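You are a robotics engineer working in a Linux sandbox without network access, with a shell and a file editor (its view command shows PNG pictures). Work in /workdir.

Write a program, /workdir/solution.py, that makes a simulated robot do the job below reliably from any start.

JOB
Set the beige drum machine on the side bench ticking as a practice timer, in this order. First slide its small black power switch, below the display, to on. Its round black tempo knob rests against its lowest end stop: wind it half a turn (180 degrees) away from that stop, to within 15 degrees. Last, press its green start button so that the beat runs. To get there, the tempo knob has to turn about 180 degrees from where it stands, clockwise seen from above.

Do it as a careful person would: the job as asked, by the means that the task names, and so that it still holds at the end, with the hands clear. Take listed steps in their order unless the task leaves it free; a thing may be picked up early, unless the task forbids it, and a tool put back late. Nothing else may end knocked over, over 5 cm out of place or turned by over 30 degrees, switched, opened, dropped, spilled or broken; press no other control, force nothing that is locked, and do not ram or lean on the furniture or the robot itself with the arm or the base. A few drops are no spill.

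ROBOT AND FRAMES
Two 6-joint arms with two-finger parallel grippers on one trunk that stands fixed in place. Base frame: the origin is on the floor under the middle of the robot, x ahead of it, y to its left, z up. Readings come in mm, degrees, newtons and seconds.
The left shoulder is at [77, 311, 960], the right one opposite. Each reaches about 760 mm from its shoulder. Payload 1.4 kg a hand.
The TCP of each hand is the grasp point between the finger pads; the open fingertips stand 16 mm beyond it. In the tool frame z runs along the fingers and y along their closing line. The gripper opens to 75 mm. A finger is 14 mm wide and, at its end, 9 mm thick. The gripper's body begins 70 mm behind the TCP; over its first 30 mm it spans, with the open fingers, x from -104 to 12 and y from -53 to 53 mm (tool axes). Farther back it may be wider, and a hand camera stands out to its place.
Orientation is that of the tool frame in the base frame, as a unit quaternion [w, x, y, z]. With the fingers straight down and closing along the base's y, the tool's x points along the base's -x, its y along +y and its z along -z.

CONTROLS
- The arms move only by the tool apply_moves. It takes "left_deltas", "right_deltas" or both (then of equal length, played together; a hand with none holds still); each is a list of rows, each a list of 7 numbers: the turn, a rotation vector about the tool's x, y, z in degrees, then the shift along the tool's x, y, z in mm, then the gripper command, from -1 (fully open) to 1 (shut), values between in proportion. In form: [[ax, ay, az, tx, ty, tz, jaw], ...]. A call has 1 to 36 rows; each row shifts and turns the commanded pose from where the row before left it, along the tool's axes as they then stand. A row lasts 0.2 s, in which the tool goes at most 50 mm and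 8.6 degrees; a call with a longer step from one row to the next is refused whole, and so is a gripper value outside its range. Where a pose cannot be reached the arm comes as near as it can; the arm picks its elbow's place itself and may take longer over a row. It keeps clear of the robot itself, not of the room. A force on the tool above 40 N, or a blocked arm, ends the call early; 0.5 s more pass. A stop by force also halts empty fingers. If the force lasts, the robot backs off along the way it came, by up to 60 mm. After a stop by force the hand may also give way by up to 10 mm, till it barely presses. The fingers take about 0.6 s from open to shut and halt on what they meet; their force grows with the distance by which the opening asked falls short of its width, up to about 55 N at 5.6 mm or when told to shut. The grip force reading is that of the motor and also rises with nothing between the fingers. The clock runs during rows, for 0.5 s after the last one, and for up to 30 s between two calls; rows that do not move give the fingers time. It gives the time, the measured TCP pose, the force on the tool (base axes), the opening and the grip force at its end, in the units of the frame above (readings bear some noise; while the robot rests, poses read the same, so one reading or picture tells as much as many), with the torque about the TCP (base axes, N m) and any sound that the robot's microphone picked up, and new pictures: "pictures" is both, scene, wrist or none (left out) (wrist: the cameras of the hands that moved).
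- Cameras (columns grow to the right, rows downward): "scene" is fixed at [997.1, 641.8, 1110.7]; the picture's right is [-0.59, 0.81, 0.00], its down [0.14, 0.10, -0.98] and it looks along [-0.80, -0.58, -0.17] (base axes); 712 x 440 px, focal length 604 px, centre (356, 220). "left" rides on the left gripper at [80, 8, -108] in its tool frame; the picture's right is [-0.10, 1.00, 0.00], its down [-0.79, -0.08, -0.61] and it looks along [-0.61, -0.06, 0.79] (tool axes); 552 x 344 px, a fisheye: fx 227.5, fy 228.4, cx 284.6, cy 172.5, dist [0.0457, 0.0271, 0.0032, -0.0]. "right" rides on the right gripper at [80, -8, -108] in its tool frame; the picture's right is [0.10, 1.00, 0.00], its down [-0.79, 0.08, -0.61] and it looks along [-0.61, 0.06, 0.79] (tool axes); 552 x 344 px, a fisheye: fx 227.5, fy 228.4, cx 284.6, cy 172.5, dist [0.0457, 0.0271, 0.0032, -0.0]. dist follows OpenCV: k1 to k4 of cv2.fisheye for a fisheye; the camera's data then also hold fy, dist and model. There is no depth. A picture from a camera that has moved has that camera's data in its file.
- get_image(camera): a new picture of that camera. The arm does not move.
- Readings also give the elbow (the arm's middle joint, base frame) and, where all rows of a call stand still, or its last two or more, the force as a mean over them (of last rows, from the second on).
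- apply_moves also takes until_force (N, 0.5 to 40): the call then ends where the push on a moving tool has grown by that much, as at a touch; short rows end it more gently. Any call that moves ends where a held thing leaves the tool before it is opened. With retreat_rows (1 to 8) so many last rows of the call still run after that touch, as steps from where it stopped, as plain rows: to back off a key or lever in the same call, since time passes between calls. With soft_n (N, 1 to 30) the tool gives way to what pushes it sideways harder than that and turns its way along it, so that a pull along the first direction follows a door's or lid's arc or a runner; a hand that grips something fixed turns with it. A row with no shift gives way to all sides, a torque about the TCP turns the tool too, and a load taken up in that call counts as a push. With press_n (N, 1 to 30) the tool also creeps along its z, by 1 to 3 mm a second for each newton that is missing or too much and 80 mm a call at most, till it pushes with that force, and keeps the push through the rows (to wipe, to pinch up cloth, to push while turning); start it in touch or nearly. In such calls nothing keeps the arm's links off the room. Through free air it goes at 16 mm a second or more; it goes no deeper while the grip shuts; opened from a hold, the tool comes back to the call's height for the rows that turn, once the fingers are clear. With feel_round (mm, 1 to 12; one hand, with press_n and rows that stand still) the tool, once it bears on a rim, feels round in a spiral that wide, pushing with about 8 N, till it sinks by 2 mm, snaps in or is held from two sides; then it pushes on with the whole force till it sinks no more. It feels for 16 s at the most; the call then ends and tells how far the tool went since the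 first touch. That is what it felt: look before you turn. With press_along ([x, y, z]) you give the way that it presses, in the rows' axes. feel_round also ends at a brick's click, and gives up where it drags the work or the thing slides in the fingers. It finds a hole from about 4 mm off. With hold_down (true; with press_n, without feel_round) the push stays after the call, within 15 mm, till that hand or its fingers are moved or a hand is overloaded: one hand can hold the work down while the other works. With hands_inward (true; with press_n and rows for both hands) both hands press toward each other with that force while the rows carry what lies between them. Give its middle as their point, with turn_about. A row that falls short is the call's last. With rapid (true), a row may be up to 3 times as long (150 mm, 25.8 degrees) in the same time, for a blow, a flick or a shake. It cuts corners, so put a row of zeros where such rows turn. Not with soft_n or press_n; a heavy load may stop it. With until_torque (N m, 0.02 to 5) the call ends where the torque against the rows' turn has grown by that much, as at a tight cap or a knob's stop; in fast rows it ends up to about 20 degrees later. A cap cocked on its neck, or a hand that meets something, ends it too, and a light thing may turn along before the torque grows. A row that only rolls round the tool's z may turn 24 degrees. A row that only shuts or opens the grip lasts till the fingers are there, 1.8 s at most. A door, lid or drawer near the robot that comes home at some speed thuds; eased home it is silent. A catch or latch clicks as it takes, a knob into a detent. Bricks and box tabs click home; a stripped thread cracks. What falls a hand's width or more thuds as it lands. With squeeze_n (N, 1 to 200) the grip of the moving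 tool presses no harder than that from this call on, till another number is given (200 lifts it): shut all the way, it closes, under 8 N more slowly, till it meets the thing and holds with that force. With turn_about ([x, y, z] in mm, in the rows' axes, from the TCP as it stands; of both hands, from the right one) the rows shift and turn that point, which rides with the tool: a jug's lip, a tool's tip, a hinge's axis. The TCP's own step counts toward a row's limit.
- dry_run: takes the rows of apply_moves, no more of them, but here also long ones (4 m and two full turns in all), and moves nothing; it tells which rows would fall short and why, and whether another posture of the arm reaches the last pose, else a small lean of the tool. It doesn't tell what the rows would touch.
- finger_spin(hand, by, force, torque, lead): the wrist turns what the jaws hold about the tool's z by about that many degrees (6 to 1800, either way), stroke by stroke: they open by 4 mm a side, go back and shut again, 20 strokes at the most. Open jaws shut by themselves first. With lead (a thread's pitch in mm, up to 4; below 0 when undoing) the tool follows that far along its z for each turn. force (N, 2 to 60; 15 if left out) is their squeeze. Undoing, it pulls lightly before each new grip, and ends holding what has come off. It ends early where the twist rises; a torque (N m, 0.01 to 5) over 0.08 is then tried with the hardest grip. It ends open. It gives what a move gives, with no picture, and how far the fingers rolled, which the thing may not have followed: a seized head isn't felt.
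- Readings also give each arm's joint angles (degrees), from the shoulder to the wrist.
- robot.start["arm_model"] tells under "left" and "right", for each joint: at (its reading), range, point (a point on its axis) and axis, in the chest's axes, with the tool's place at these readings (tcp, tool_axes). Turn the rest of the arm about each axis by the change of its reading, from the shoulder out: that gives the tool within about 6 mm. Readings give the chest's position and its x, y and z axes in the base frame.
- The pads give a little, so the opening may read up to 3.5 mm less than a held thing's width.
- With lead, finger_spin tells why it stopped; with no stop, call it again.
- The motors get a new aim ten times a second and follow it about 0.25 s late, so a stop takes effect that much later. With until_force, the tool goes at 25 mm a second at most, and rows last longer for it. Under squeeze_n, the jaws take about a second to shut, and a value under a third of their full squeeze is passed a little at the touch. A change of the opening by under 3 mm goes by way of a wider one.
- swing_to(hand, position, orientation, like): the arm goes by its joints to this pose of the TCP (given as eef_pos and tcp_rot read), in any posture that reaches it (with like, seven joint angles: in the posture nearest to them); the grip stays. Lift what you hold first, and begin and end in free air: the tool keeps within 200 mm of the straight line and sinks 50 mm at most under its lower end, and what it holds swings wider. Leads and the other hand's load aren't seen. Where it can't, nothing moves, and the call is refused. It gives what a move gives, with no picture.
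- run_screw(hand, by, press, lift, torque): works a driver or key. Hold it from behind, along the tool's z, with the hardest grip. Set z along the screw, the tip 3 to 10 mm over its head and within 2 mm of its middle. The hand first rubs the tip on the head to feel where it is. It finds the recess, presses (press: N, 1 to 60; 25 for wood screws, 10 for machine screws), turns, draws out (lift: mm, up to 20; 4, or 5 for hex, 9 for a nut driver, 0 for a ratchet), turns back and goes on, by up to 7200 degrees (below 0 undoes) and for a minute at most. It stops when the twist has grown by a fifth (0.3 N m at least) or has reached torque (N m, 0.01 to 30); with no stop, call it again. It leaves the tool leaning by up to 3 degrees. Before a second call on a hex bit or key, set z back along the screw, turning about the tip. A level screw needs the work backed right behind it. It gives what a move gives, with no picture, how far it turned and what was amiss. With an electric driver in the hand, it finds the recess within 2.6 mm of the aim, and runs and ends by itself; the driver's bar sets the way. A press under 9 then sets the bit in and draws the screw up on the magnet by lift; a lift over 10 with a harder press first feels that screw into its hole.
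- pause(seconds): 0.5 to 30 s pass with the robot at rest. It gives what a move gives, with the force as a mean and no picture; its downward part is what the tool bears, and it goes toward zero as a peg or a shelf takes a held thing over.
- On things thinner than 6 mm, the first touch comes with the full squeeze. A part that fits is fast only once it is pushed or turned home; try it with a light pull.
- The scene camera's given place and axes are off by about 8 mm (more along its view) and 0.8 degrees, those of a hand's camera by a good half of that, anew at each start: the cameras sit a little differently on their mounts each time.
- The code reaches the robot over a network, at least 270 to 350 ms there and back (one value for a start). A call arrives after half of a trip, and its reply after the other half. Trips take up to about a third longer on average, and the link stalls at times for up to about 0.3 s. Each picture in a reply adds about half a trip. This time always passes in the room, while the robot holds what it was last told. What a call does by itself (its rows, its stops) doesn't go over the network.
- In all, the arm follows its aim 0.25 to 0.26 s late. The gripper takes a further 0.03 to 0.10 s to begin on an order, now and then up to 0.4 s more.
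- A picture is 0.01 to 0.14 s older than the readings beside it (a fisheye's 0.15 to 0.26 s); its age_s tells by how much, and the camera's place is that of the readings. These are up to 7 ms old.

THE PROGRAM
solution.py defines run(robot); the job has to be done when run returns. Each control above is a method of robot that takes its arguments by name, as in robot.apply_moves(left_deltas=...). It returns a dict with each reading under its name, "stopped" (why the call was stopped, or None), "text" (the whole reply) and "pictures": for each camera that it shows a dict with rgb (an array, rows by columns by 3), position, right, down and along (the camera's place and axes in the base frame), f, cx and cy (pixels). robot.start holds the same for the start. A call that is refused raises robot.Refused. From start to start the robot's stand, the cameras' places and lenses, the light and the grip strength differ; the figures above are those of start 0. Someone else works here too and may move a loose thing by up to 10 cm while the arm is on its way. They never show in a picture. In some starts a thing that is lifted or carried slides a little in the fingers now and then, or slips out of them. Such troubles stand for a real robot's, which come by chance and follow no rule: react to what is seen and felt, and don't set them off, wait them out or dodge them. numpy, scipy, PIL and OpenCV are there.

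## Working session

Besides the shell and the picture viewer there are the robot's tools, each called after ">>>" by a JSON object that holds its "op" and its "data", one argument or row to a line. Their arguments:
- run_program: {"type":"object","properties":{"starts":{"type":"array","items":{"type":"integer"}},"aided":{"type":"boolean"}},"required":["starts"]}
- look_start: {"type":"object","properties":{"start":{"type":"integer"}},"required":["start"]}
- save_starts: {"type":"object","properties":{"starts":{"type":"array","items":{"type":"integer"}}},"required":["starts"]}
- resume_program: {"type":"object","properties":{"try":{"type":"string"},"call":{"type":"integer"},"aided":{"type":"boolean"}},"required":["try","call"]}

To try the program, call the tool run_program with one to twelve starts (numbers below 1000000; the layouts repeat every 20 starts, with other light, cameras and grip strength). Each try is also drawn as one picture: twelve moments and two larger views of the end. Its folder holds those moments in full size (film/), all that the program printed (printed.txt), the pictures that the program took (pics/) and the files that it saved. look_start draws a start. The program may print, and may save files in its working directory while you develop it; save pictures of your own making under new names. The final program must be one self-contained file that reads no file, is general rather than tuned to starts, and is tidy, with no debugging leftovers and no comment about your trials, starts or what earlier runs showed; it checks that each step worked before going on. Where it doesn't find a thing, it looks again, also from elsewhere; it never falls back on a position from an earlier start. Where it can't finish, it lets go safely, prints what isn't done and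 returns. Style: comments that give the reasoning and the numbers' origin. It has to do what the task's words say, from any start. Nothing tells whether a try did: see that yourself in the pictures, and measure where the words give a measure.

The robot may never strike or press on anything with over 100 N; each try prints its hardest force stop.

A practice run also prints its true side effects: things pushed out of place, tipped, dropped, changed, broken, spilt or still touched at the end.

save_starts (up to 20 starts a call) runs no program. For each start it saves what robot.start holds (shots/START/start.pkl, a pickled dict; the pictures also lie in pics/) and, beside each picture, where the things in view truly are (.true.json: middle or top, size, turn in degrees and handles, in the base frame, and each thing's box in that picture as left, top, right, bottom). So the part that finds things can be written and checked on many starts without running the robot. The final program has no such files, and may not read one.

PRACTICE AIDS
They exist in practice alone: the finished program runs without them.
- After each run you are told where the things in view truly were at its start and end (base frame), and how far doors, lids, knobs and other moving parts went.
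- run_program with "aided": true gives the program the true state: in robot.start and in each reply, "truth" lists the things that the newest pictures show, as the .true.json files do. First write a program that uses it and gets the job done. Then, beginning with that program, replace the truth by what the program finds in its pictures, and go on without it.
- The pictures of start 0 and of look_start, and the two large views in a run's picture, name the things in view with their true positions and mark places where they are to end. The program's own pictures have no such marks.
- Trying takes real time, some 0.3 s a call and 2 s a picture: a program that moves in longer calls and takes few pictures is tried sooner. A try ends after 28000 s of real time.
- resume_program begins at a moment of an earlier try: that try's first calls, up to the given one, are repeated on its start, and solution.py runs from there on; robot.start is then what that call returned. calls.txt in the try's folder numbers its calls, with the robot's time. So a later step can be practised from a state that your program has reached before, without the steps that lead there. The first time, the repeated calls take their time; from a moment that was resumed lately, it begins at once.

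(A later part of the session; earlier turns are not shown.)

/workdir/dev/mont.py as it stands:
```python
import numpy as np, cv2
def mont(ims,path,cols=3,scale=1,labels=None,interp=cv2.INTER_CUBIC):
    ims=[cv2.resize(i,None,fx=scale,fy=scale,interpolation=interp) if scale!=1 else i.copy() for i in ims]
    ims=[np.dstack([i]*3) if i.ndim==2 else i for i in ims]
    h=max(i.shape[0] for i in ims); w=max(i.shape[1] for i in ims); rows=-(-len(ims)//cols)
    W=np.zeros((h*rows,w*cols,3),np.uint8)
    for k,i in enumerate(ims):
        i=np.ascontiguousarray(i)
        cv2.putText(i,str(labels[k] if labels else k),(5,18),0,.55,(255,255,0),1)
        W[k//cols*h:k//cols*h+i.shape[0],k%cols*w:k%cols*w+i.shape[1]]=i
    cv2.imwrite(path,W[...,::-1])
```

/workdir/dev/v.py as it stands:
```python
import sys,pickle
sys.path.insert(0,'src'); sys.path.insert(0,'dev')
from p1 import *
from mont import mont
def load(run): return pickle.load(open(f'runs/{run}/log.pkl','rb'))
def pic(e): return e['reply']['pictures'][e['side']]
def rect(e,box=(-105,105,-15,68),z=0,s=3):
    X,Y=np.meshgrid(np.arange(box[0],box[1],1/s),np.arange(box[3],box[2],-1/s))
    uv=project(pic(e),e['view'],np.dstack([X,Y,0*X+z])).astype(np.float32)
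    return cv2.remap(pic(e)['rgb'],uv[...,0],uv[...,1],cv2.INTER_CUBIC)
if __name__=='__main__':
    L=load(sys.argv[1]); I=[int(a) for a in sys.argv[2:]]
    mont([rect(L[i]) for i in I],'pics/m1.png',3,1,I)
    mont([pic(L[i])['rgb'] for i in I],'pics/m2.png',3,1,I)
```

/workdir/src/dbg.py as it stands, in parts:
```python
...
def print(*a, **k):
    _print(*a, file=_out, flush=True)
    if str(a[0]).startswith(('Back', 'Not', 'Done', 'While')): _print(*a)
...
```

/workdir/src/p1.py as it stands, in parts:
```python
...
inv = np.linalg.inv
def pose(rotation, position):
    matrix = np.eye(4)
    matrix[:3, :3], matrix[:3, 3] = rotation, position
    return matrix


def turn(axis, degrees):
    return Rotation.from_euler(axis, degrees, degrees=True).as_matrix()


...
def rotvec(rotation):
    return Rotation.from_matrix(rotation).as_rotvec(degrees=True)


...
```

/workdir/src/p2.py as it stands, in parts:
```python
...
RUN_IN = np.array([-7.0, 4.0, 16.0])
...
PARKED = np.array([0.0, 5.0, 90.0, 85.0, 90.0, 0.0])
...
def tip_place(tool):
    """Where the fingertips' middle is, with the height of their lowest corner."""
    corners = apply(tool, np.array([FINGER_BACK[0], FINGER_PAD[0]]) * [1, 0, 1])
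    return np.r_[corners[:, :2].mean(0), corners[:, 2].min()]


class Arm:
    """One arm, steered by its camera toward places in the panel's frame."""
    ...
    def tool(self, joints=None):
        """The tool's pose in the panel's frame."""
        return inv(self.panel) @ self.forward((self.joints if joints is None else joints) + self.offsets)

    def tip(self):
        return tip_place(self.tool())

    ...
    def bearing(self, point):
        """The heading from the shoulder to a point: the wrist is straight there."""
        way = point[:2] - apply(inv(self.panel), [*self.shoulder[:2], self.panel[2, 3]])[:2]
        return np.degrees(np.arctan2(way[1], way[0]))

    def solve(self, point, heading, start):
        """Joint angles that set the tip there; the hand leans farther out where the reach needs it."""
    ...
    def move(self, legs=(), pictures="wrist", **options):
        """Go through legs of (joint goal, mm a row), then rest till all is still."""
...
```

>>> {"op": "run_program", "data": {
  "starts": [0,1,3],
  "aided": true
}}

```text
start 0: the program ran to its end; ended at 183 s after 47 calls; force stops 0; side effects: none; picture: runs/011_start0/film.png
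truly, at the start (base frame, mm): drum machine power switch middle [514.0, 78.0, 788.0], slid to 0.0 (shut 0.0, open 11.0); tempo knob middle [546.0, -42.0, 792.0], turned to 0.0 degrees (shut 0.0, open 270.0); start button middle [544.0, -80.0, 786.0], slid to -0.0 (shut 0.0, open 2.0); clap pad middle [474.0, -69.0, 787.0], slid to -0.0 (shut 0.0, open 2.0); hat pad middle [474.0, -23.0, 787.0], slid to -0.0 (shut 0.0, open 2.0); snare pad middle [474.0, 23.0, 787.0], slid to -0.0 (shut 0.0, open 2.0); drum machine middle [510.0, 0.0, 770.0], turned -90.0 degrees; kick pad middle [474.0, 69.0, 787.0], slid to -0.0 (shut 0.0, open 2.0)
truly, at the end (base frame, mm): drum machine power switch middle [515.0, 66.0, 788.0], slid to 11.0 (shut 0.0, open 11.0); tempo knob middle [547.0, -43.0, 792.0], turned to 176.9 degrees (shut 0.0, open 270.0); start button middle [545.0, -81.0, 786.0], slid to -0.0 (shut 0.0, open 2.0); clap pad middle [475.0, -70.0, 787.0], slid to -0.0 (shut 0.0, open 2.0); kick pad middle [475.0, 68.0, 787.0], slid to -0.0 (shut 0.0, open 2.0); hat pad middle [475.0, -24.0, 787.0], slid to -0.0 (shut 0.0, open 2.0); snare pad middle [475.0, 22.0, 787.0], slid to -0.0 (shut 0.0, open 2.0); drum machine middle [511.0, -1.0, 770.0], turned -90.0 degrees
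truly, parts that move: drum machine power switch slides from 0 (shut) to 11 (open) mm: 0 at the start, 0 to 11 on the way, 11 at the end; tempo knob turns from 0 (shut) to 270 (open) degrees: 0 at the start, 0 to 176.9 on the way, 176.9 at the end; start button slides from 0 (shut) to 2 (open) mm: -0 at the start, -0 to -0 on the way, -0 at the end; clap pad slides from 0 (shut) to 2 (open) mm: -0 at the start, -0 to -0 on the way, -0 at the end; hat pad slides from 0 (shut) to 2 (open) mm: -0 at the start, -0 to -0 on the way, -0 at the end; snare pad slides from 0 (shut) to 2 (open) mm: -0 at the start, -0 to -0 on the way, -0 at the end; kick pad slides from 0 (shut) to 2 (open) mm: -0 at the start, -0 to -0 on the way, -0 at the end; record button slides from 0 (shut) to 2 (open) mm: -0 at the start, -0 to -0 on the way, -0 at the end
Done: switched on, knob wound half a turn, beat running.

start 1: the program ran to its end; ended at 151 s after 40 calls; force stops 0; side effects: none; picture: runs/011_start1/film.png
truly, at the start (base frame, mm): drum machine power switch middle [414.0, 78.0, 788.0], slid to 0.0 (shut 0.0, open 11.0); tempo knob middle [446.0, -42.0, 792.0], turned to 0.0 degrees (shut 0.0, open 270.0); start button middle [444.0, -80.0, 786.0], slid to -0.0 (shut 0.0, open 2.0); clap pad middle [374.0, -69.0, 787.0], slid to -0.0 (shut 0.0, open 2.0); kick pad middle [374.0, 69.0, 787.0], slid to -0.0 (shut 0.0, open 2.0); hat pad middle [374.0, -23.0, 787.0], slid to -0.0 (shut 0.0, open 2.0); snare pad middle [374.0, 23.0, 787.0], slid to -0.0 (shut 0.0, open 2.0); drum machine middle [410.0, 0.0, 770.0], turned -90.0 degrees; orange usb stick middle [562.0, 140.0, 757.0], turned -90.0 degrees; recorder power switch middle [609.0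, -234.0, 786.0], slid to 0.0 (shut 0.0, open 11.0); yellow jack plug middle [597.0, 220.0, 759.0], turned -129.0 degrees; record button middle [631.0, -210.0, 784.0], slid to -0.0 (shut 0.0, open 2.0); yellow jack plug middle [597.0, 280.0, 759.0], turned 126.0 degrees; recorder phantom power button middle [635.0, -235.0, 784.0], slid to -0.0 (shut 0.0, open 2.0); field recorder middle [660.0, -230.0, 768.0], turned -79.0 degrees
truly, at the end (base frame, mm): drum machine power switch middle [414.0, 65.0, 788.0], slid to 11.0 (shut 0.0, open 11.0); tempo knob middle [446.0, -44.0, 792.0], turned to 176.8 degrees (shut 0.0, open 270.0); start button middle [444.0, -82.0, 786.0], slid to -0.0 (shut 0.0, open 2.0); clap pad middle [374.0, -71.0, 787.0], slid to -0.0 (shut 0.0, open 2.0); kick pad middle [374.0, 67.0, 787.0], slid to -0.0 (shut 0.0, open 2.0); hat pad middle [374.0, -25.0, 787.0], slid to -0.0 (shut 0.0, open 2.0); snare pad middle [374.0, 21.0, 787.0], slid to -0.0 (shut 0.0, open 2.0); recorder power switch middle [609.0, -234.0, 786.0], slid to 0.0 (shut 0.0, open 11.0); yellow jack plug middle [597.0, 280.0, 759.0], turned 126.0 degrees; blue jack plug middle [597.0, 370.0, 759.0], turned -129.0 degrees; yellow jack plug middle [597.0, 220.0, 759.0], turned -129.0 degrees; orange usb stick middle [562.0, 140.0, 757.0], turned -90.0 degrees; headphone plug middle [610.0, -367.0, 759.0], turned 90.0 degrees; drum machine middle [410.0, -2.0, 770.0], turned -90.0 degrees; recorder phantom power button middle [635.0, -235.0, 784.0], slid to -0.0 (shut 0.0, open 2.0); play button middle [640.0, -259.0, 784.0], slid to -0.0 (shut 0.0, open 2.0)
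truly, parts that move: drum machine power switch slides from 0 (shut) to 11 (open) mm: 0 at the start, 0 to 11 on the way, 11 at the end; tempo knob turns from 0 (shut) to 270 (open) degrees: 0 at the start, 0 to 176.8 on the way, 176.8 at the end; start button slides from 0 (shut) to 2 (open) mm: -0 at the start, -0 to -0 on the way, -0 at the end; clap pad slides from 0 (shut) to 2 (open) mm: -0 at the start, -0 to -0 on the way, -0 at the end; kick pad slides from 0 (shut) to 2 (open) mm: -0 at the start, -0 to -0 on the way, -0 at the end; hat pad slides from 0 (shut) to 2 (open) mm: -0 at the start, -0 to -0 on the way, -0 at the end; snare pad slides from 0 (shut) to 2 (open) mm: -0 at the start, -0 to -0 on the way, -0 at the end; recorder power switch slides from 0 (shut) to 11 (open) mm: 0 at the start, 0 to 0 on the way, 0 at the end
Done: switched on, knob wound half a turn, beat running.

start 3: the program ran to its end; ended at 241 s after 61 calls; force stops 0; side effects: none; picture: runs/011_start3/film.png
truly, at the start (base frame, mm): tempo knob middle [546.0, -42.0, 792.0], turned to 0.0 degrees (shut 0.0, open 270.0); start button middle [544.0, -80.0, 786.0], slid to -0.0 (shut 0.0, open 2.0); clap pad middle [474.0, -69.0, 787.0], slid to -0.0 (shut 0.0, open 2.0); hat pad middle [474.0, -23.0, 787.0], slid to -0.0 (shut 0.0, open 2.0); snare pad middle [474.0, 23.0, 787.0], slid to -0.0 (shut 0.0, open 2.0); kick pad middle [474.0, 69.0, 787.0], slid to -0.0 (shut 0.0, open 2.0); drum machine middle [510.0, 0.0, 770.0], turned -90.0 degrees
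truly, at the end (base frame, mm): drum machine power switch middle [514.0, 66.0, 788.0], slid to 11.0 (shut 0.0, open 11.0); tempo knob middle [546.0, -43.0, 792.0], turned to 177.3 degrees (shut 0.0, open 270.0); start button middle [544.0, -81.0, 786.0], slid to -0.0 (shut 0.0, open 2.0); clap pad middle [474.0, -70.0, 787.0], slid to -0.0 (shut 0.0, open 2.0); kick pad middle [474.0, 68.0, 787.0], slid to -0.0 (shut 0.0, open 2.0); hat pad middle [474.0, -24.0, 787.0], slid to -0.0 (shut 0.0, open 2.0); snare pad middle [474.0, 22.0, 787.0], slid to -0.0 (shut 0.0, open 2.0); drum machine middle [510.0, -1.0, 770.0], turned -90.0 degrees
truly, parts that move: tempo knob turns from 0 (shut) to 270 (open) degrees: 0 at the start, 0 to 177.3 on the way, 177.3 at the end; start button slides from 0 (shut) to 2 (open) mm: -0 at the start, -0 to -0 on the way, -0 at the end; clap pad slides from 0 (shut) to 2 (open) mm: -0 at the start, -0 to -0 on the way, -0 at the end; hat pad slides from 0 (shut) to 2 (open) mm: -0 at the start, -0 to -0 on the way, -0 at the end; snare pad slides from 0 (shut) to 2 (open) mm: -0 at the start, -0 to -0 on the way, -0 at the end; kick pad slides from 0 (shut) to 2 (open) mm: -0 at the start, -0 to -0 on the way, -0 at the end; drum machine power switch slides from 0 (shut) to 11 (open) mm: 0 at the start, 0 to 11 on the way, 11 at the end; record button slides from 0 (shut) to 2 (open) mm: -0 at the start, -0 to -0 on the way, -0 at the end
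Done: switched on, knob wound half a turn, beat running.
```

```bash
cd /workdir; cat > dev/tr.sh <<'E'
sed -E 's/ lag \[[^]]*\]//; s/ roll [-0-9.]+//; s/M=\[([0-9-]+), ([0-9-]+), [0-9]+\]/M\1,\2/; s/ +/ /g; s/ bt=-?0.0//' "$@"
E
for s in 0 3; do bash dev/tr.sh runs/011_start$s/trace.txt; done
```

```text
 TEXT 1 taken
 TEXT 2 taken
5 l t21 tip [-55.6 -38.7 137.1] hd 90.0 lean 15.5 w 75.1 F [-0.5 1.7 0.9] sw=0.0 kn=0.0 M510,0 -90 0.99/0.89 sl0.0 D0 p-2 L0
6 l t26 tip [-62.6 2.4 52.9] hd 90.1 lean 14.0 w 75.1 F [-0.8 0.4 1. ] sw=0.0 kn=0.0 M510,0 -90 0.99/0.87 sl0.2 D0 p-4 L0
8 l t32 tip [-66.8 1.2 21. ] hd 90.0 lean 11.0 w 46.0 F [-6.8 4.4 0.2] sw=0.0 kn=0.0 M510,0 -90 0.98/0.83 sl0.0 D0 p-3 L0
9 l t36 tip [-64.1 5.7 9.2] hd 89.9 lean 11.7 w 46.0 F [-1.5 0.3 -0.6] sw=0.0 kn=0.0 M510,0 -90 0.95/0.80 sl0.0 D0 p-4 L0
10 l t40 tip [-67. 5.8 3.7] hd 90.0 lean 11.0 w 46.0 F [-2. 2. -0.2] sw=0.0 kn=0.0 M510,0 -90 0.96/0.78 sl-0.2 D0 p-4 L0
11 l t44 tip [-66. 6.5 0.4] hd 90.0 lean 11.1 w 46.0 F [ 2.4 -0.7 1. ] sw=0.0 kn=0.0 M510,0 -90 0.96/0.77 sl-0.5 D0 p-4 L0
 TEXT 12 heard: click
14 l t55 tip [-66.8 5.2 27.6] hd 90.1 lean 12.3 w 24.0 F [ 0. 0.2 1.1] sw=10.9 kn=0.0 M510,-1 -90 0.98/0.84 sl11.0 D1 p-3 L0
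15 l t57 tip [-66.6 5. 27.5] hd 90.1 lean 12.3 w 46.1 F [-2. 1.7 0.4] sw=10.9 kn=0.0 M510,-1 -90 0.97/0.83 sl11.0 D1 p-3 L0
18 r t71 tip [ 60.8 -6. 125. ] hd 116.3 lean 18.7 w 74.9 F [-3.3 -1.2 0.5] sw=10.9 kn=0.0 M510,-1 -90 0.99/0.85 sl11.2 D1 p2 L0
19 r t75 tip [ 41.3 33.2 52.8] hd 117.9 lean 21.5 w 74.9 F [-5.5 -2.6 0.3] sw=10.9 kn=0.0 M510,-1 -90 0.98/0.81 sl12.2 D1 p-3 L0
21 r t81 tip [ 40.8 36.9 26.5] hd 118.1 lean 21.1 w 32.4 F [-3.9 -2. 0.8] sw=10.9 kn=0.0 M510,-1 -90 0.97/0.78 sl13.0 D1 p-3 L0
22 r t86 tip [ 41.7 39.3 30.7] hd 88.1 lean 22.9 w 32.4 F [ 0.4 0.3 1.7] sw=10.9 kn=0.0 M510,-1 -90 0.98/0.79 sl12.0 D1 p-2 L0
23 r t92 tip [ 45.2 32.1 28.2] hd 147.7 lean 21.5 w 32.4 F [-8. -2.6 0.6] sw=10.9 kn=0.0 M510,-1 -90 0.88/0.73 sl13.0 D0 p0 L0
offsets [-0. -0.2 -0.8 -1. -1.4 1.2] [np.int64(228), np.int64(227), np.int64(225)]
24 r t95 tip [ 42.6 37.6 4.8] hd 147.7 lean 21.4 w 32.4 F [-4.9 -2.9 0.5] sw=10.9 kn=0.0 M510,-1 -90 0.80/0.66 sl13.8 D0 p-2 L0
25 r t98 tip [ 40.1 37.1 2.4] hd 148.0 lean 22.0 w 17.2 F [ 1.6 0.7 1. ] sw=10.9 kn=0.9 M511,-1 -90 0.81/0.70 sl14.0 D1 p3 ?
27 r t104 tip [ 41.4 39.2 2.7] hd 89.0 lean 21.5 w 33.0 F [-6.3 -3.8 0.1] sw=11.0 kn=60.3 M511,-1 -90 0.96/0.74 sl12.0 D1 p56 L0
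28 r t110 tip [ 37.4 37.7 6.4] hd 148.9 lean 22.3 w 33.0 F [ 0.1 0.1 1.4] sw=11.0 kn=60.5 M511,-1 -90 0.80/0.66 sl14.0 D0 p58 L0
29 r t114 tip [ 42.2 35.7 7.3] hd 148.6 lean 21.4 w 33.0 F [-1.9 -1.3 0.4] sw=11.0 kn=60.5 M511,-1 -90 0.81/0.66 sl13.8 D0 p57 L0
30 r t118 tip [ 41.7 36.4 3.3] hd 148.5 lean 21.6 w 33.0 F [ 0. 0.2 1.9] sw=11.0 kn=60.5 M511,-1 -90 0.82/0.64 sl14.0 D0 p57 L0
31 r t121 tip [ 42.4 35.7 0.7] hd 148.5 lean 21.3 w 17.3 F [ 1.1 -1. 2.1] sw=11.0 kn=60.7 M511,-1 -90 0.75/0.71 sl14.0 D0 p58 L0
33 r t129 tip [ 42.1 35.4 0.5] hd 88.3 lean 20.6 w 33.3 F [-1.1 -0.4 -0.9] sw=11.0 kn=121.3 M511,-1 -90 0.96/0.73 sl12.0 D1 p123 L0
34 r t135 tip [ 41.6 33.8 0.6] hd 145.8 lean 20.6 w 33.2 F [ 4.3 2.4 2.4] sw=11.0 kn=121.2 M511,-1 -90 0.78/0.64 sl13.8 D0 p119 L0
35 r t139 tip [ 41.6 36.3 8.1] hd 145.4 lean 21.3 w 33.3 F [ 1.4 0.8 1.1] sw=11.0 kn=121.2 M511,-1 -90 0.82/0.66 sl13.5 D0 p119 L0
36 r t143 tip [ 42.3 36.1 5.3] hd 145.7 lean 21.2 w 33.3 F [ 0.2 0.2 1.4] sw=11.0 kn=121.2 M511,-1 -90 0.83/0.65 sl14.0 D0 p120 L0
37 r t146 tip [ 42.6 35.6 2.3] hd 145.7 lean 21.1 w 17.5 F [ 0.2 -0.4 0.8] sw=11.0 kn=121.3 M511,-1 -90 0.81/0.71 sl13.8 D1 p121 L0
39 r t153 tip [ 42.1 35.3 2.2] hd 91.3 lean 20.4 w 33.3 F [-0.6 -0.6 0.2] sw=11.0 kn=176.9 M511,-1 -90 0.96/0.73 sl11.8 D1 p179 L0
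41 r t160 tip [ 79. 33.8 53.1] hd 113.9 lean 18.3 w 33.3 F [-5.8 -2.1 -0.1] sw=11.0 kn=176.9 M511,-1 -90 0.97/0.82 sl12.5 D1 p178 L0
43 r t167 tip [ 78.3 36.9 24.6] hd 114.2 lean 17.4 w 0.0 F [-3.9 -1.5 2. ] sw=11.0 kn=176.9 M511,-1 -90 0.93/0.79 sl13.0 D1 p179 L0
44 r t171 tip [ 79. 35.7 8.4] hd 114.2 lean 16.5 w 0.0 F [-5. -0.9 0.6] sw=11.0 kn=176.9 M511,-1 -90 0.88/0.76 sl13.5 D1 p181 L0
 TEXT 45 heard: click
45 r t176 tip [ 80.6 33.6 19.2] hd 114.1 lean 16.3 w 0.0 F [ 1.8 0.4 -0.9] sw=11.0 kn=176.9 M511,-1 -90 0.90/0.78 sl13.0 D1 p178 L1
Done: switched on, knob wound half a turn, beat running.
 TEXT 1 taken
4 l t15 tip [-54. -50.7 104.9] hd 87.3 lean 12.2 w 74.8 F [-0.1 0.3 1.2] sw=0.0 kn=0.0 M510,0 -90 0.99/0.91 sl-0.2 D0 ? L0
5 l t24 tip [-66.8 -1.3 52.9] hd 89.7 lean 14.7 w 74.8 F [-4.7 2.2 0.5] sw=0.0 kn=0.0 M510,0 -90 0.98/0.86 sl0.0 D0 p-3 L0
7 l t30 tip [-69.9 4.9 21.5] hd 90.1 lean 13.6 w 45.9 F [-6. 3.7 -0.5] sw=0.0 kn=0.0 M510,0 -90 0.99/0.83 sl-0.2 D0 p-2 L0
8 l t34 tip [-64.9 8. 12.2] hd 89.9 lean 13.7 w 45.9 F [-1.6 2. 1.6] sw=0.0 kn=0.0 M510,0 -90 0.98/0.82 sl-0.5 D0 p-2 L0
9 l t38 tip [-66.5 4.7 13.6] hd 90.1 lean 12.9 w 45.9 F [-3. 2.1 1.1] sw=0.0 kn=0.0 M510,0 -90 0.99/0.82 sl-0.5 D0 p-2 L0
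10 l t41 tip [-65.7 5.5 -0. ] hd 90.0 lean 12.5 w 45.9 F [-5.9 3.2 1. ] sw=0.0 kn=0.0 M510,0 -90 0.98/0.78 sl-0.5 D0 p-2 L0
11 l t45 tip [-66.3 2.4 0.1] hd 89.9 lean 11.8 w 45.9 F [-6.7 3.7 0. ] sw=0.0 kn=0.0 M510,0 -90 0.98/0.77 sl-0.2 D0 p-1 L0
12 l t50 tip [-66.1 5.4 0. ] hd 90.1 lean 12.6 w 45.9 F [-3.7 3.3 1.6] sw=0.0 kn=0.0 M510,0 -90 0.97/0.78 sl-0.5 D0 p-2 L0
13 l t54 tip [-65.5 7.8 2.4] hd 90.1 lean 13.2 w 45.9 F [ 0.8 0.1 0.7] sw=0.0 kn=0.0 M510,0 -90 0.98/0.79 sl-0.5 D0 p-2 L0
14 l t58 tip [-66.9 3.4 2.2] hd 90.0 lean 12.4 w 45.9 F [-2.8 1.5 0.1] sw=0.0 kn=0.0 M510,0 -90 0.98/0.79 sl-0.5 D0 p-2 L0
 TEXT 15 heard: click
17 l t68 tip [-67.3 6.6 24.3] hd 90.0 lean 14.1 w 24.2 F [ 1.2 0. 1.4] sw=11.0 kn=0.0 M510,-1 -90 0.98/0.83 sl10.8 D1 p-3 L0
18 l t70 tip [-67.3 6.2 24.2] hd 90.0 lean 14.0 w 46.0 F [-2. 1.2 0.2] sw=11.0 kn=0.0 M510,-1 -90 0.98/0.83 sl10.8 D1 p-2 L0
21 r t84 tip [ 62.3 1.1 117.7] hd 117.5 lean 20.1 w 74.8 F [-3.3 -1.9 -0.3] sw=11.0 kn=0.0 M510,-1 -90 0.98/0.84 sl11.2 D1 p-5 L0
22 r t88 tip [ 42.5 32.4 54.6] hd 115.5 lean 22.3 w 74.8 F [-6.7 -2.7 -0.4] sw=11.0 kn=0.0 M510,-1 -90 0.98/0.82 sl12.0 D1 p-4 L0
24 r t94 tip [ 40.7 39.2 30.3] hd 115.1 lean 22.6 w 32.9 F [ 0.2 0.5 0.9] sw=11.0 kn=0.0 M510,-1 -90 0.97/0.80 sl12.5 D1 p-1 L0
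25 r t98 tip [ 42.2 36.2 23. ] hd 115.1 lean 21.4 w 32.9 F [-0.2 -0.8 1.3] sw=11.0 kn=0.0 M510,-1 -90 0.97/0.79 sl12.8 D1 p-4 L0
26 r t102 tip [ 41.2 35.2 29.6] hd 85.2 lean 23.6 w 32.9 F [ 0.8 0.5 2.2] sw=11.0 kn=0.0 M510,-1 -90 0.98/0.80 sl11.5 D1 p-3 L0
27 r t108 tip [ 44. 34.7 28.2] hd 144.8 lean 22.5 w 32.9 F [-8. -2.4 -0.2] sw=11.0 kn=0.0 M510,-1 -90 0.89/0.76 sl12.8 D1 p-2 L0
offsets [ 0. -0.6 -0.4 -0.3 0.3 -0.2] [np.int64(229), np.int64(228), np.int64(227)]
28 r t112 tip [ 42.7 35.9 5.1] hd 145.0 lean 22.0 w 32.9 F [-5.7 -2.7 1.2] sw=11.0 kn=0.0 M510,-1 -90 0.80/0.69 sl13.2 D0 p-5 L0
29 r t115 tip [ 40.9 36.5 5.4] hd 145.0 lean 22.6 w 17.2 F [-2. -0.7 1.7] sw=11.0 kn=0.3 M510,-1 -90 0.82/0.72 sl13.5 D1 p1 ?
31 r t122 tip [ 42. 37.3 5.1] hd 85.8 lean 22.6 w 33.6 F [ 2. 0.2 0.3] sw=11.0 kn=61.7 M510,-1 -90 0.97/0.76 sl12.0 D1 p58 L0
32 r t127 tip [ 39.5 38.3 7. ] hd 145.1 lean 22.7 w 33.6 F [-1.3 -0.8 1.6] sw=11.0 kn=61.7 M510,-1 -90 0.83/0.70 sl13.0 D0 p60 L0
33 r t131 tip [ 44.3 35.5 4.9] hd 144.8 lean 22.1 w 33.6 F [-1.3 0.7 1.8] sw=11.0 kn=61.7 M510,-1 -90 0.82/0.69 sl13.5 D0 p60 L0
34 r t135 tip [ 42.6 34.5 3.7] hd 144.8 lean 21.7 w 33.6 F [-5.9 -2.1 1.1] sw=11.0 kn=61.7 M510,-1 -90 0.82/0.68 sl13.5 D0 p61 L0
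35 r t138 tip [ 41.2 36.4 0.8] hd 145.0 lean 22.3 w 17.3 F [-1.8 -0.3 0.6] sw=11.0 kn=61.9 M510,-1 -90 0.85/0.73 sl13.5 D1 p62 ?
37 r t145 tip [ 41.2 37.5 0.6] hd 86.0 lean 22.7 w 33.2 F [-0.6 0.1 -0.1] sw=11.0 kn=123.0 M510,-1 -90 0.94/0.74 sl12.0 D1 p124 L0
38 r t151 tip [ 40.2 34.8 6.6] hd 141.7 lean 22.3 w 33.2 F [-6.6 -2.2 0. ] sw=11.0 kn=122.7 M510,-1 -90 0.83/0.70 sl13.0 D0 p122 L0
39 r t155 tip [ 40.2 38.7 6.6] hd 141.6 lean 22.8 w 33.2 F [-1.3 0.9 1.5] sw=11.0 kn=122.7 M510,-1 -90 0.85/0.70 sl13.2 D1 p122 ?
40 r t159 tip [ 43.4 32.5 2.9] hd 141.8 lean 21.4 w 33.2 F [-5.6 -3.5 0.2] sw=11.0 kn=122.7 M510,-1 -90 0.83/0.68 sl13.2 D0 p121 L0
41 r t163 tip [ 41.2 38.7 3.8] hd 141.8 lean 22.5 w 33.2 F [ 0.8 0.6 0.7] sw=11.0 kn=122.7 M510,-1 -90 0.83/0.69 sl13.2 D0 p120 ?
42 r t167 tip [ 42.5 36. 6. ] hd 141.6 lean 22.0 w 33.2 F [-1. -1. 0.9] sw=11.0 kn=122.7 M510,-1 -90 0.83/0.70 sl13.2 D0 p122 L0
43 r t170 tip [ 42.5 35.5 2.3] hd 141.7 lean 21.7 w 17.6 F [ 2.2 0.1 0.9] sw=11.0 kn=122.9 M510,-1 -90 0.82/0.73 sl13.5 D1 p122 ?
45 r t177 tip [ 42. 35.4 2.1] hd 89.2 lean 21.3 w 33.6 F [-5.3 -2.6 0.1] sw=11.0 kn=177.3 M510,-1 -90 0.95/0.75 sl12.0 D1 p180 L0
47 r t184 tip [ 77.2 35. 55.9] hd 114.0 lean 19.6 w 33.6 F [-6.2 -2.3 -0.1] sw=11.0 kn=177.3 M510,-1 -90 0.97/0.83 sl12.0 D1 p180 L0
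49 r t191 tip [ 79.3 38.2 25.1] hd 113.8 lean 18.1 w 0.0 F [-1.5 0. 0.6] sw=11.0 kn=177.3 M510,-1 -90 0.94/0.79 sl12.5 D1 p179 L0
50 r t195 tip [ 80. 36.7 9.8] hd 113.7 lean 17.1 w 0.0 F [ 0.4 -0.4 1.2] sw=11.0 kn=177.3 M510,-1 -90 0.90/0.77 sl13.0 D1 p180 L0
 TEXT 51 heard: click
51 r t200 tip [ 80.6 35.7 23. ] hd 113.7 lean 17.4 w 0.0 F [ 5.8 1.5 -0.8] sw=11.0 kn=177.3 M510,-1 -90 0.93/0.80 sl12.8 D1 p180 L0
52 r t204 tip [ 75.4 34.8 9.7] hd 113.9 lean 16.6 w 0.0 F [-0.9 0.4 -0.5] sw=11.0 kn=177.3 M510,-1 -90 0.92/0.78 sl13.0 D1 p179 L0
53 r t208 tip [ 79.6 32.4 4.6] hd 114.3 lean 16.0 w 0.0 F [-2.6 -0.7 -0.3] sw=11.0 kn=177.3 M510,-1 -90 0.89/0.77 sl12.8 D1 p175 L0
54 r t212 tip [ 80.2 40.4 13.6] hd 113.8 lean 17.8 w 0.0 F [ 0.2 -0.1 0.5] sw=11.0 kn=177.3 M510,-1 -90 0.90/0.78 sl13.0 D1 p180 L0
55 r t216 tip [ 80.2 34.4 4.9] hd 113.8 lean 16.4 w 0.0 F [-8. -3.7 -0.8] sw=11.0 kn=177.3 M510,-1 -90 0.87/0.76 sl13.0 D1 p180 L0
56 r t220 tip [ 78.5 36.2 10.9] hd 113.7 lean 17.3 w 0.0 F [ 0.9 -0.5 0.5] sw=11.0 kn=177.3 M510,-1 -90 0.91/0.78 sl13.0 D1 p182 L0
 TEXT 57 heard: click, click
57 r t225 tip [ 80.2 32.7 23. ] hd 113.7 lean 16.9 w 0.0 F [-0.2 -0.3 -1.9] sw=11.0 kn=177.3 M510,-1 -90 0.94/0.80 sl12.8 D1 p180 L0
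58 r t229 tip [ 77.9 35.3 8.9] hd 114.0 lean 16.7 w 0.0 F [-0.6 -0.6 -0.4] sw=11.0 kn=177.3 M510,-1 -90 0.93/0.78 sl13.0 D1 p180 L0
 TEXT 59 heard: click
59 r t234 tip [ 78.3 34.9 26.5] hd 114.0 lean 17.4 w 0.0 F [ 6.7 2.5 -0.7] sw=11.0 kn=177.3 M510,-1 -90 0.95/0.80 sl12.5 D1 p178 L1
Done: switched on, knob wound half a turn, beat running.
```

View /workdir/runs/011_start0/film.png

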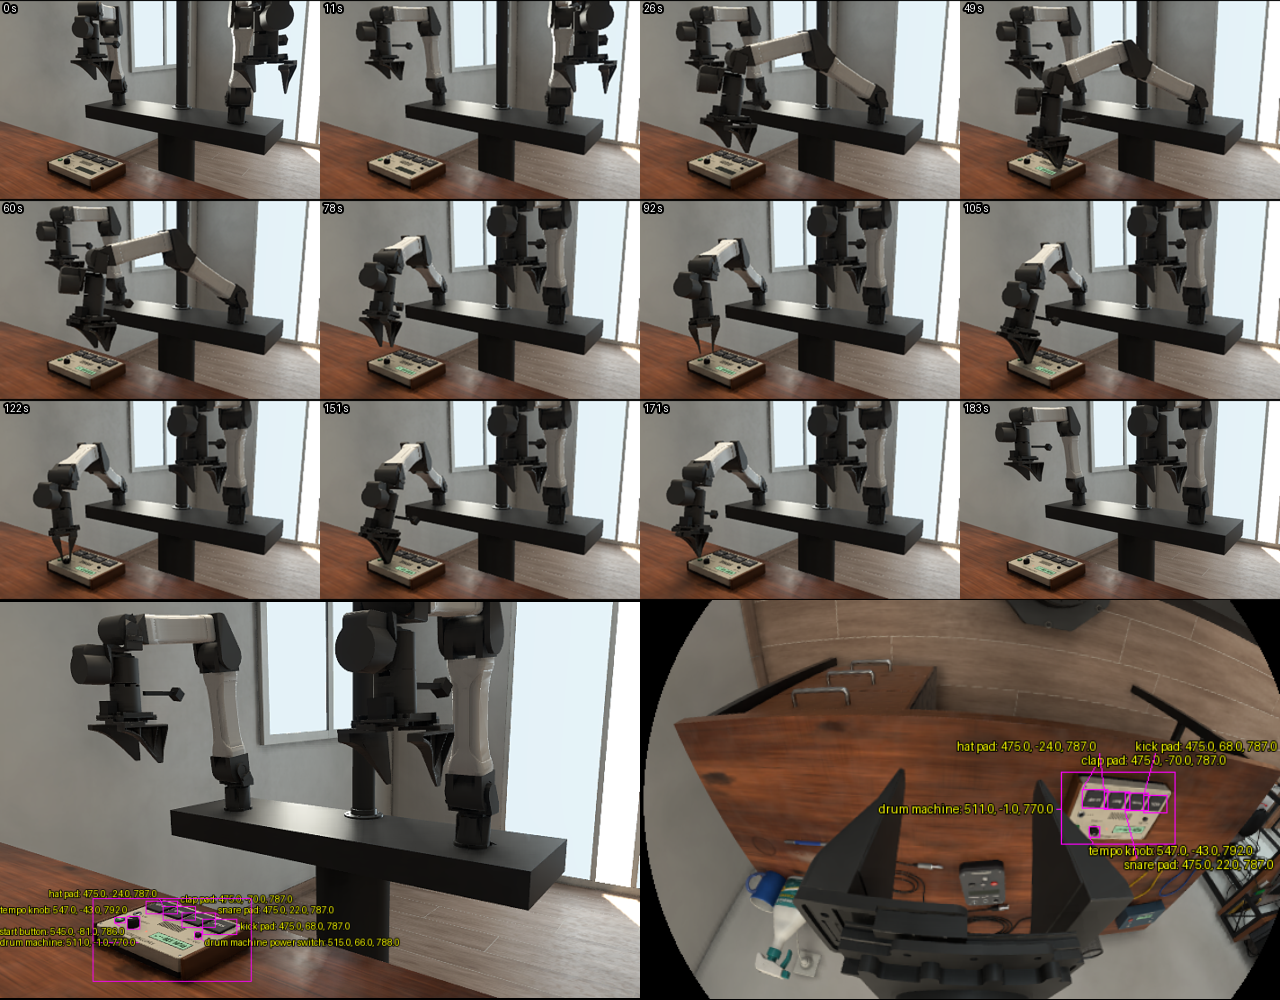

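```bash
cd /workdir; cat > dev/c5.py <<'E'
import sys; sys.path.insert(0,'dev')
from v import *
L=load(sys.argv[1]); I=[int(a) for a in sys.argv[2:]]
mont([rect(L[i],(-86,100,18,54),0,3) for i in I],'pics/m2.png',3,1,I)
E
python dev/c5.py 011_start3 50 51 52 53 54 55 56 57 58 59; python - <<'E'
import sys; sys.path.insert(0,'dev')
from v import *
np.set_printoptions(precision=1,suppress=True,linewidth=200)
L=load('011_start3')
for i in (51,57,59):
    print(i,np.array(L[i]['args']['right_deltas'])[:,3:6].T, L[i]['reply']['time_s']-L[i-1]['reply']['time_s'])
E
grep -n "lag" runs/011_start3/trace.txt | tail -12 | cut -c1-150; bash dev/tr.sh runs/011_start1/trace.txt | tail -22
```

```text
51 [[ 1.1  1.1  1.2  1.2  1.2  0.   0.   0.  -2.9 -2.8 -2.7 -2.6 -2.4  0.   0.   0. ]
 [ 0.2  0.2  0.2  0.2  0.2  0.   0.   0.   0.1  0.1  0.1  0.1  0.1  0.   0.   0. ]
 [ 4.1  4.1  4.1  4.1  4.1 -0.  -0.  -0.  -9.4 -9.4 -9.4 -9.4 -9.4  0.   0.   0. ]] 4.900000000000006
57 [[ 1.2  1.2  1.2  1.2  1.2  1.3  0.   0.   0.  -2.6 -2.5 -2.4 -2.3 -2.3 -2.2 -0.  -0.  -0. ]
 [-0.1 -0.1 -0.1 -0.1 -0.1 -0.1 -0.  -0.  -0.   0.   0.   0.   0.   0.   0.   0.   0.   0. ]
 [ 4.3  4.3  4.3  4.3  4.3  4.3 -0.  -0.  -0.  -8.5 -8.5 -8.5 -8.5 -8.5 -8.5  0.   0.   0. ]] 5.100000000000023
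59 [[ 1.1  1.1  1.2  1.2  1.2  1.3  0.   0.   0.  -2.8 -2.7 -2.6 -2.5 -2.4 -2.3  0.   0.   0. ]
 [-0.2 -0.2 -0.2 -0.2 -0.2 -0.2  0.   0.   0.   0.   0.   0.   0.   0.   0.   0.   0.   0. ]
 [ 4.6  4.6  4.6  4.6  4.6  4.6  0.   0.   0.  -9.1 -9.1 -9.1 -9.1 -9.2 -9.2  0.   0.   0. ]] 5.200000000000017
37:47 r t184 tip [ 77.2  35.   55.9] hd 114.0 lean 19.6 roll -0.1 w 33.6 lag [-0.2  0.4  0.5 -0.7 -0.3 -0.2] F [-6.2 -2.3 -0.1] sw=11.0 kn=177.3 bt=-0
38:49 r t191 tip [ 79.3  38.2  25.1] hd 113.8 lean 18.1 roll 0.1 w 0.0 lag [-0.2  0.3  0.6 -0.3 -0.2 -0.2] F [-1.5  0.   0.6] sw=11.0 kn=177.3 bt=-0.0
39:50 r t195 tip [ 80.   36.7   9.8] hd 113.7 lean 17.1 roll 0.2 w 0.0 lag [-0.1  0.6 -0.1  0.2 -0.2 -0.3] F [ 0.4 -0.4  1.2] sw=11.0 kn=177.3 bt=-0.0
41:51 r t200 tip [ 80.6  35.7  23. ] hd 113.7 lean 17.4 roll 0.0 w 0.0 lag [-0.1 -1.2  0.5  0.2 -0.1 -0.2] F [ 5.8  1.5 -0.8] sw=11.0 kn=177.3 bt=-0.0
42:52 r t204 tip [ 75.4  34.8   9.7] hd 113.9 lean 16.6 roll 0.1 w 0.0 lag [-0.3 -0.3  1.6 -0.9 -0.1 -0.6] F [-0.9  0.4 -0.5] sw=11.0 kn=177.3 bt=-0.0
43:53 r t208 tip [ 79.6  32.4   4.6] hd 114.3 lean 16.0 roll -0.1 w 0.0 lag [-0.4  0.1 -0.  -0.2 -0.2 -0.3] F [-2.6 -0.7 -0.3] sw=11.0 kn=177.3 bt=-0.
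44:54 r t212 tip [ 80.2  40.4  13.6] hd 113.8 lean 17.8 roll -0.1 w 0.0 lag [-0.2  0.5  0.1  0.2 -0.2 -0.1] F [ 0.2 -0.1  0.5] sw=11.0 kn=177.3 bt=-0.
45:55 r t216 tip [ 80.2  34.4   4.9] hd 113.8 lean 16.4 roll 0.1 w 0.0 lag [-0.2  0.3 -0.6  0.5 -0.2 -0.1] F [-8.  -3.7 -0.8] sw=11.0 kn=177.3 bt=-0.0
46:56 r t220 tip [ 78.5  36.2  10.9] hd 113.7 lean 17.3 roll 0.0 w 0.0 lag [-0.1  0.7 -0.9  0.6 -0.  -0.2] F [ 0.9 -0.5  0.5] sw=11.0 kn=177.3 bt=-0.0
48:57 r t225 tip [ 80.2  32.7  23. ] hd 113.7 lean 16.9 roll -0.0 w 0.0 lag [-0.3 -1.3 -0.2  0.  -0.1 -0.4] F [-0.2 -0.3 -1.9] sw=11.0 kn=177.3 bt=-0.
49:58 r t229 tip [ 77.9  35.3   8.9] hd 114.0 lean 16.7 roll 0.0 w 0.0 lag [-0.2  0.3 -0.3  0.1 -0.  -0.2] F [-0.6 -0.6 -0.4] sw=11.0 kn=177.3 bt=-0.0
51:59 r t234 tip [ 78.3  34.9  26.5] hd 114.0 lean 17.4 roll 0.0 w 0.0 lag [-0.3 -1.  -0.1  0.3 -0.  -0.3] F [ 6.7  2.5 -0.7] sw=11.0 kn=177.3 bt=-0.0
12 l t41 tip [-68.6 5.6 26.9] hd 90.1 lean 9.9 w 46.0 F [-4.2 2.2 0.2] sw=10.9 kn=0.0 M410,-2 -90 0.98/0.85 sl11.0 D1 p-2 L0
15 r t54 tip [ 69.4 7.4 125.4] hd 120.3 lean 6.9 w 75.5 F [-0.9 -0.7 0.6] sw=10.9 kn=0.0 M410,-2 -90 0.98/0.88 sl11.2 D1 p-5 L0
16 r t59 tip [ 43.1 35.1 53.4] hd 117.4 lean 9.0 w 75.5 F [-4.5 -3.5 -0.1] sw=10.9 kn=0.0 M410,-2 -90 0.98/0.86 sl11.8 D1 p-3 L0
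18 r t65 tip [ 40.7 37.2 24.9] hd 116.6 lean 10.4 w 33.0 F [-5.2 -3. -0.3] sw=10.9 kn=0.0 M410,-2 -90 0.97/0.84 sl12.2 D1 p-2 L0
19 r t70 tip [ 38.5 34.5 29.3] hd 86.8 lean 9.5 w 33.0 F [-4.7 -3.5 -0.6] sw=10.9 kn=0.0 M410,-2 -90 1.00/0.84 sl11.5 D1 p-3 L0
20 r t75 tip [ 47.6 37.3 30.2] hd 146.1 lean 9.7 w 33.0 F [-4.6 -3.9 0.5] sw=10.9 kn=0.0 M410,-2 -90 0.93/0.81 sl12.5 D0 p-2 L0
offsets [ 0. 1. 2.6 2.2 1.3 1.7] [np.int64(227), np.int64(228), np.int64(227)]
21 r t80 tip [ 42. 36. 5.6] hd 146.7 lean 9.9 w 33.0 F [-5. -2.7 0.5] sw=10.9 kn=0.0 M410,-2 -90 0.88/0.74 sl13.2 D0 p-2 L0
22 r t83 tip [ 39.5 37.7 4.8] hd 146.7 lean 10.4 w 17.4 F [-2.6 -1.2 0.6] sw=10.9 kn=0.1 M410,-2 -90 0.87/0.77 sl13.0 D0 p-2 ?
24 r t90 tip [ 41. 40.8 4.3] hd 86.8 lean 10.2 w 33.3 F [ 1.5 0.7 1.3] sw=11.0 kn=61.0 M410,-2 -90 0.96/0.80 sl12.0 D1 p58 L0
25 r t96 tip [ 41.1 35.2 3.9] hd 146.5 lean 10.4 w 33.3 F [-4.7 -2.5 -0.1] sw=11.0 kn=61.0 M410,-2 -90 0.86/0.73 sl13.2 D0 p60 L0
26 r t99 tip [ 41.4 36.4 3.9] hd 146.9 lean 10.2 w 17.0 F [-4.9 -3.7 -0.4] sw=11.0 kn=61.4 M410,-2 -90 0.88/0.77 sl13.2 D0 p62 ?
28 r t106 tip [ 42. 36.8 3.6] hd 87.8 lean 9.9 w 33.3 F [-2.5 -1.2 -0.5] sw=11.0 kn=120.9 M410,-2 -90 0.98/0.79 sl12.0 D1 p122 L0
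29 r t112 tip [ 42. 34.9 4.5] hd 144.8 lean 9.9 w 33.3 F [-4.1 -3.5 0.1] sw=11.0 kn=120.9 M410,-2 -90 0.85/0.72 sl13.2 D0 p120 L0
30 r t115 tip [ 41. 36.8 4.6] hd 145.0 lean 10.2 w 17.4 F [-1.9 -1.7 0.4] sw=11.0 kn=121.0 M410,-2 -90 0.87/0.77 sl13.2 D1 p123 ?
32 r t121 tip [ 40.3 39.7 4.1] hd 89.9 lean 10.7 w 33.2 F [ 0.5 0. 0.7] sw=11.0 kn=176.8 M410,-2 -90 0.93/0.80 sl12.0 D1 p179 L0
34 r t128 tip [ 76.3 38.2 58.5] hd 120.1 lean 10.5 w 33.2 F [-2.5 -0.5 0.2] sw=11.0 kn=176.8 M410,-2 -90 0.96/0.86 sl12.2 D1 p180 L0
36 r t136 tip [ 79.7 34. 23.6] hd 120.2 lean 9.9 w 0.2 F [-4.6 -1.6 1. ] sw=11.0 kn=176.8 M410,-2 -90 0.92/0.82 sl12.8 D1 p181 L0
37 r t139 tip [ 78.5 36. 9.1] hd 119.9 lean 9.9 w 0.2 F [-4.3 -2.3 0.7] sw=11.0 kn=176.8 M410,-2 -90 0.87/0.80 sl13.2 D1 p182 L0
 TEXT 38 heard: click
38 r t144 tip [ 79.8 34.8 24.3] hd 119.8 lean 8.7 w 0.2 F [ 1.2 0.4 -2.5] sw=11.0 kn=176.8 M410,-2 -90 0.93/0.83 sl12.5 D1 p181 L1
Done: switched on, knob wound half a turn, beat running.
```

View /workdir/pics/m2.png

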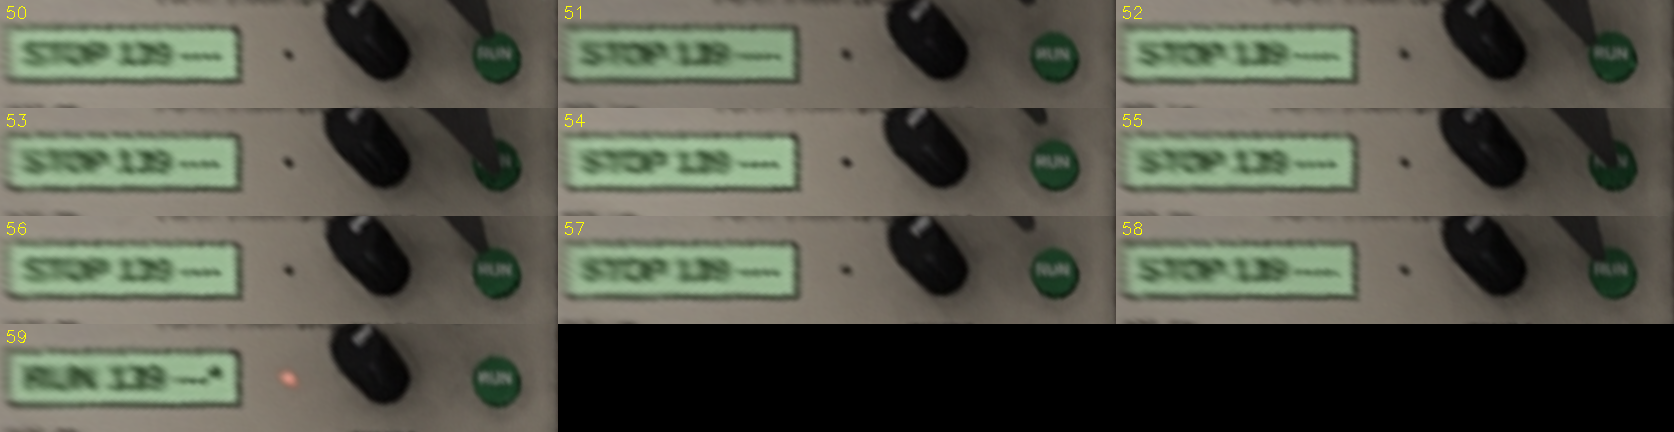

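```bash
cd /workdir; cat > dev/e1.py <<'E'

import pickle
np.set_printoptions(precision=1, suppress=True, linewidth=220, sign=' ',floatmode='fixed')
def run(robot):
    a=Arm(robot,'right')
    Arm(robot,'left').move([(PARKED,30)],pictures='none')
    rng=np.random.default_rng(1); D=[]
    def shifted(goal,d):
        T=a.tool(goal); T[:3,3]+=d
        def mis(j):
            G=inv(T)@a.tool(j); return np.r_[G[:3,3],rotvec(G[:3,:3])]
        return least_squares(mis,goal).x
    for x,dh in ((510,0),(510,30),(460,30),(410,-30)):
        a.panel=pose(turn('z',-90),[x,0,785])
        P=np.array([42,36,50.]); b=a.bearing(P); hd=b+dh
        a.move([(a.solve(P+[0,0,30],hd,a.joints),30)],pictures='none')
        g=a.solve(P,hd,a.joints); A=turn('z',b)
        print(x,dh,'B hook',shifted(g,A@RUN_IN)-g)
        V=dict(A=lambda g,p:a.solve(p+A@RUN_IN,hd,g),B=lambda g,p:shifted(g,A@RUN_IN),
               C=lambda g,p:g+[.8,-3.4,3.2,-1.4,1.2,1.2],D=lambda g,p:g+[.8,-3.4,3.2,1.4,1.2,1.2],E=lambda g,p:g+[1,-2.5,0,2,1.5,1.5])
        for name,f in V.items():
            E=[]
            for k in range(9):
                p=P+rng.uniform(-1,1,3)*[2,2,4]; g=a.solve(p,hd,a.joints); h=f(g,p)
                a.move([(h,10),(h,10),(g,4)],pictures='none'); a.lag=a.aim-a.joints
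                E.append(A.T@(a.tip()-p)); D.append((x,dh,name,p,E[-1],a.joints,a.aim))
            E=np.array(E[1:])
            print(x,dh,name,'hook',A.T@(tip_place(a.tool(h))-p),'rms',np.sqrt(np.mean(E**2,0)),'max',np.abs(E).max(0))
    pickle.dump(D,open('d.pkl','wb'))
    a.move([(PARKED,30)],pictures='none')
E
cat src/p1.py src/p2.py dev/e1.py > solution.py
```

```text
(no output)
```

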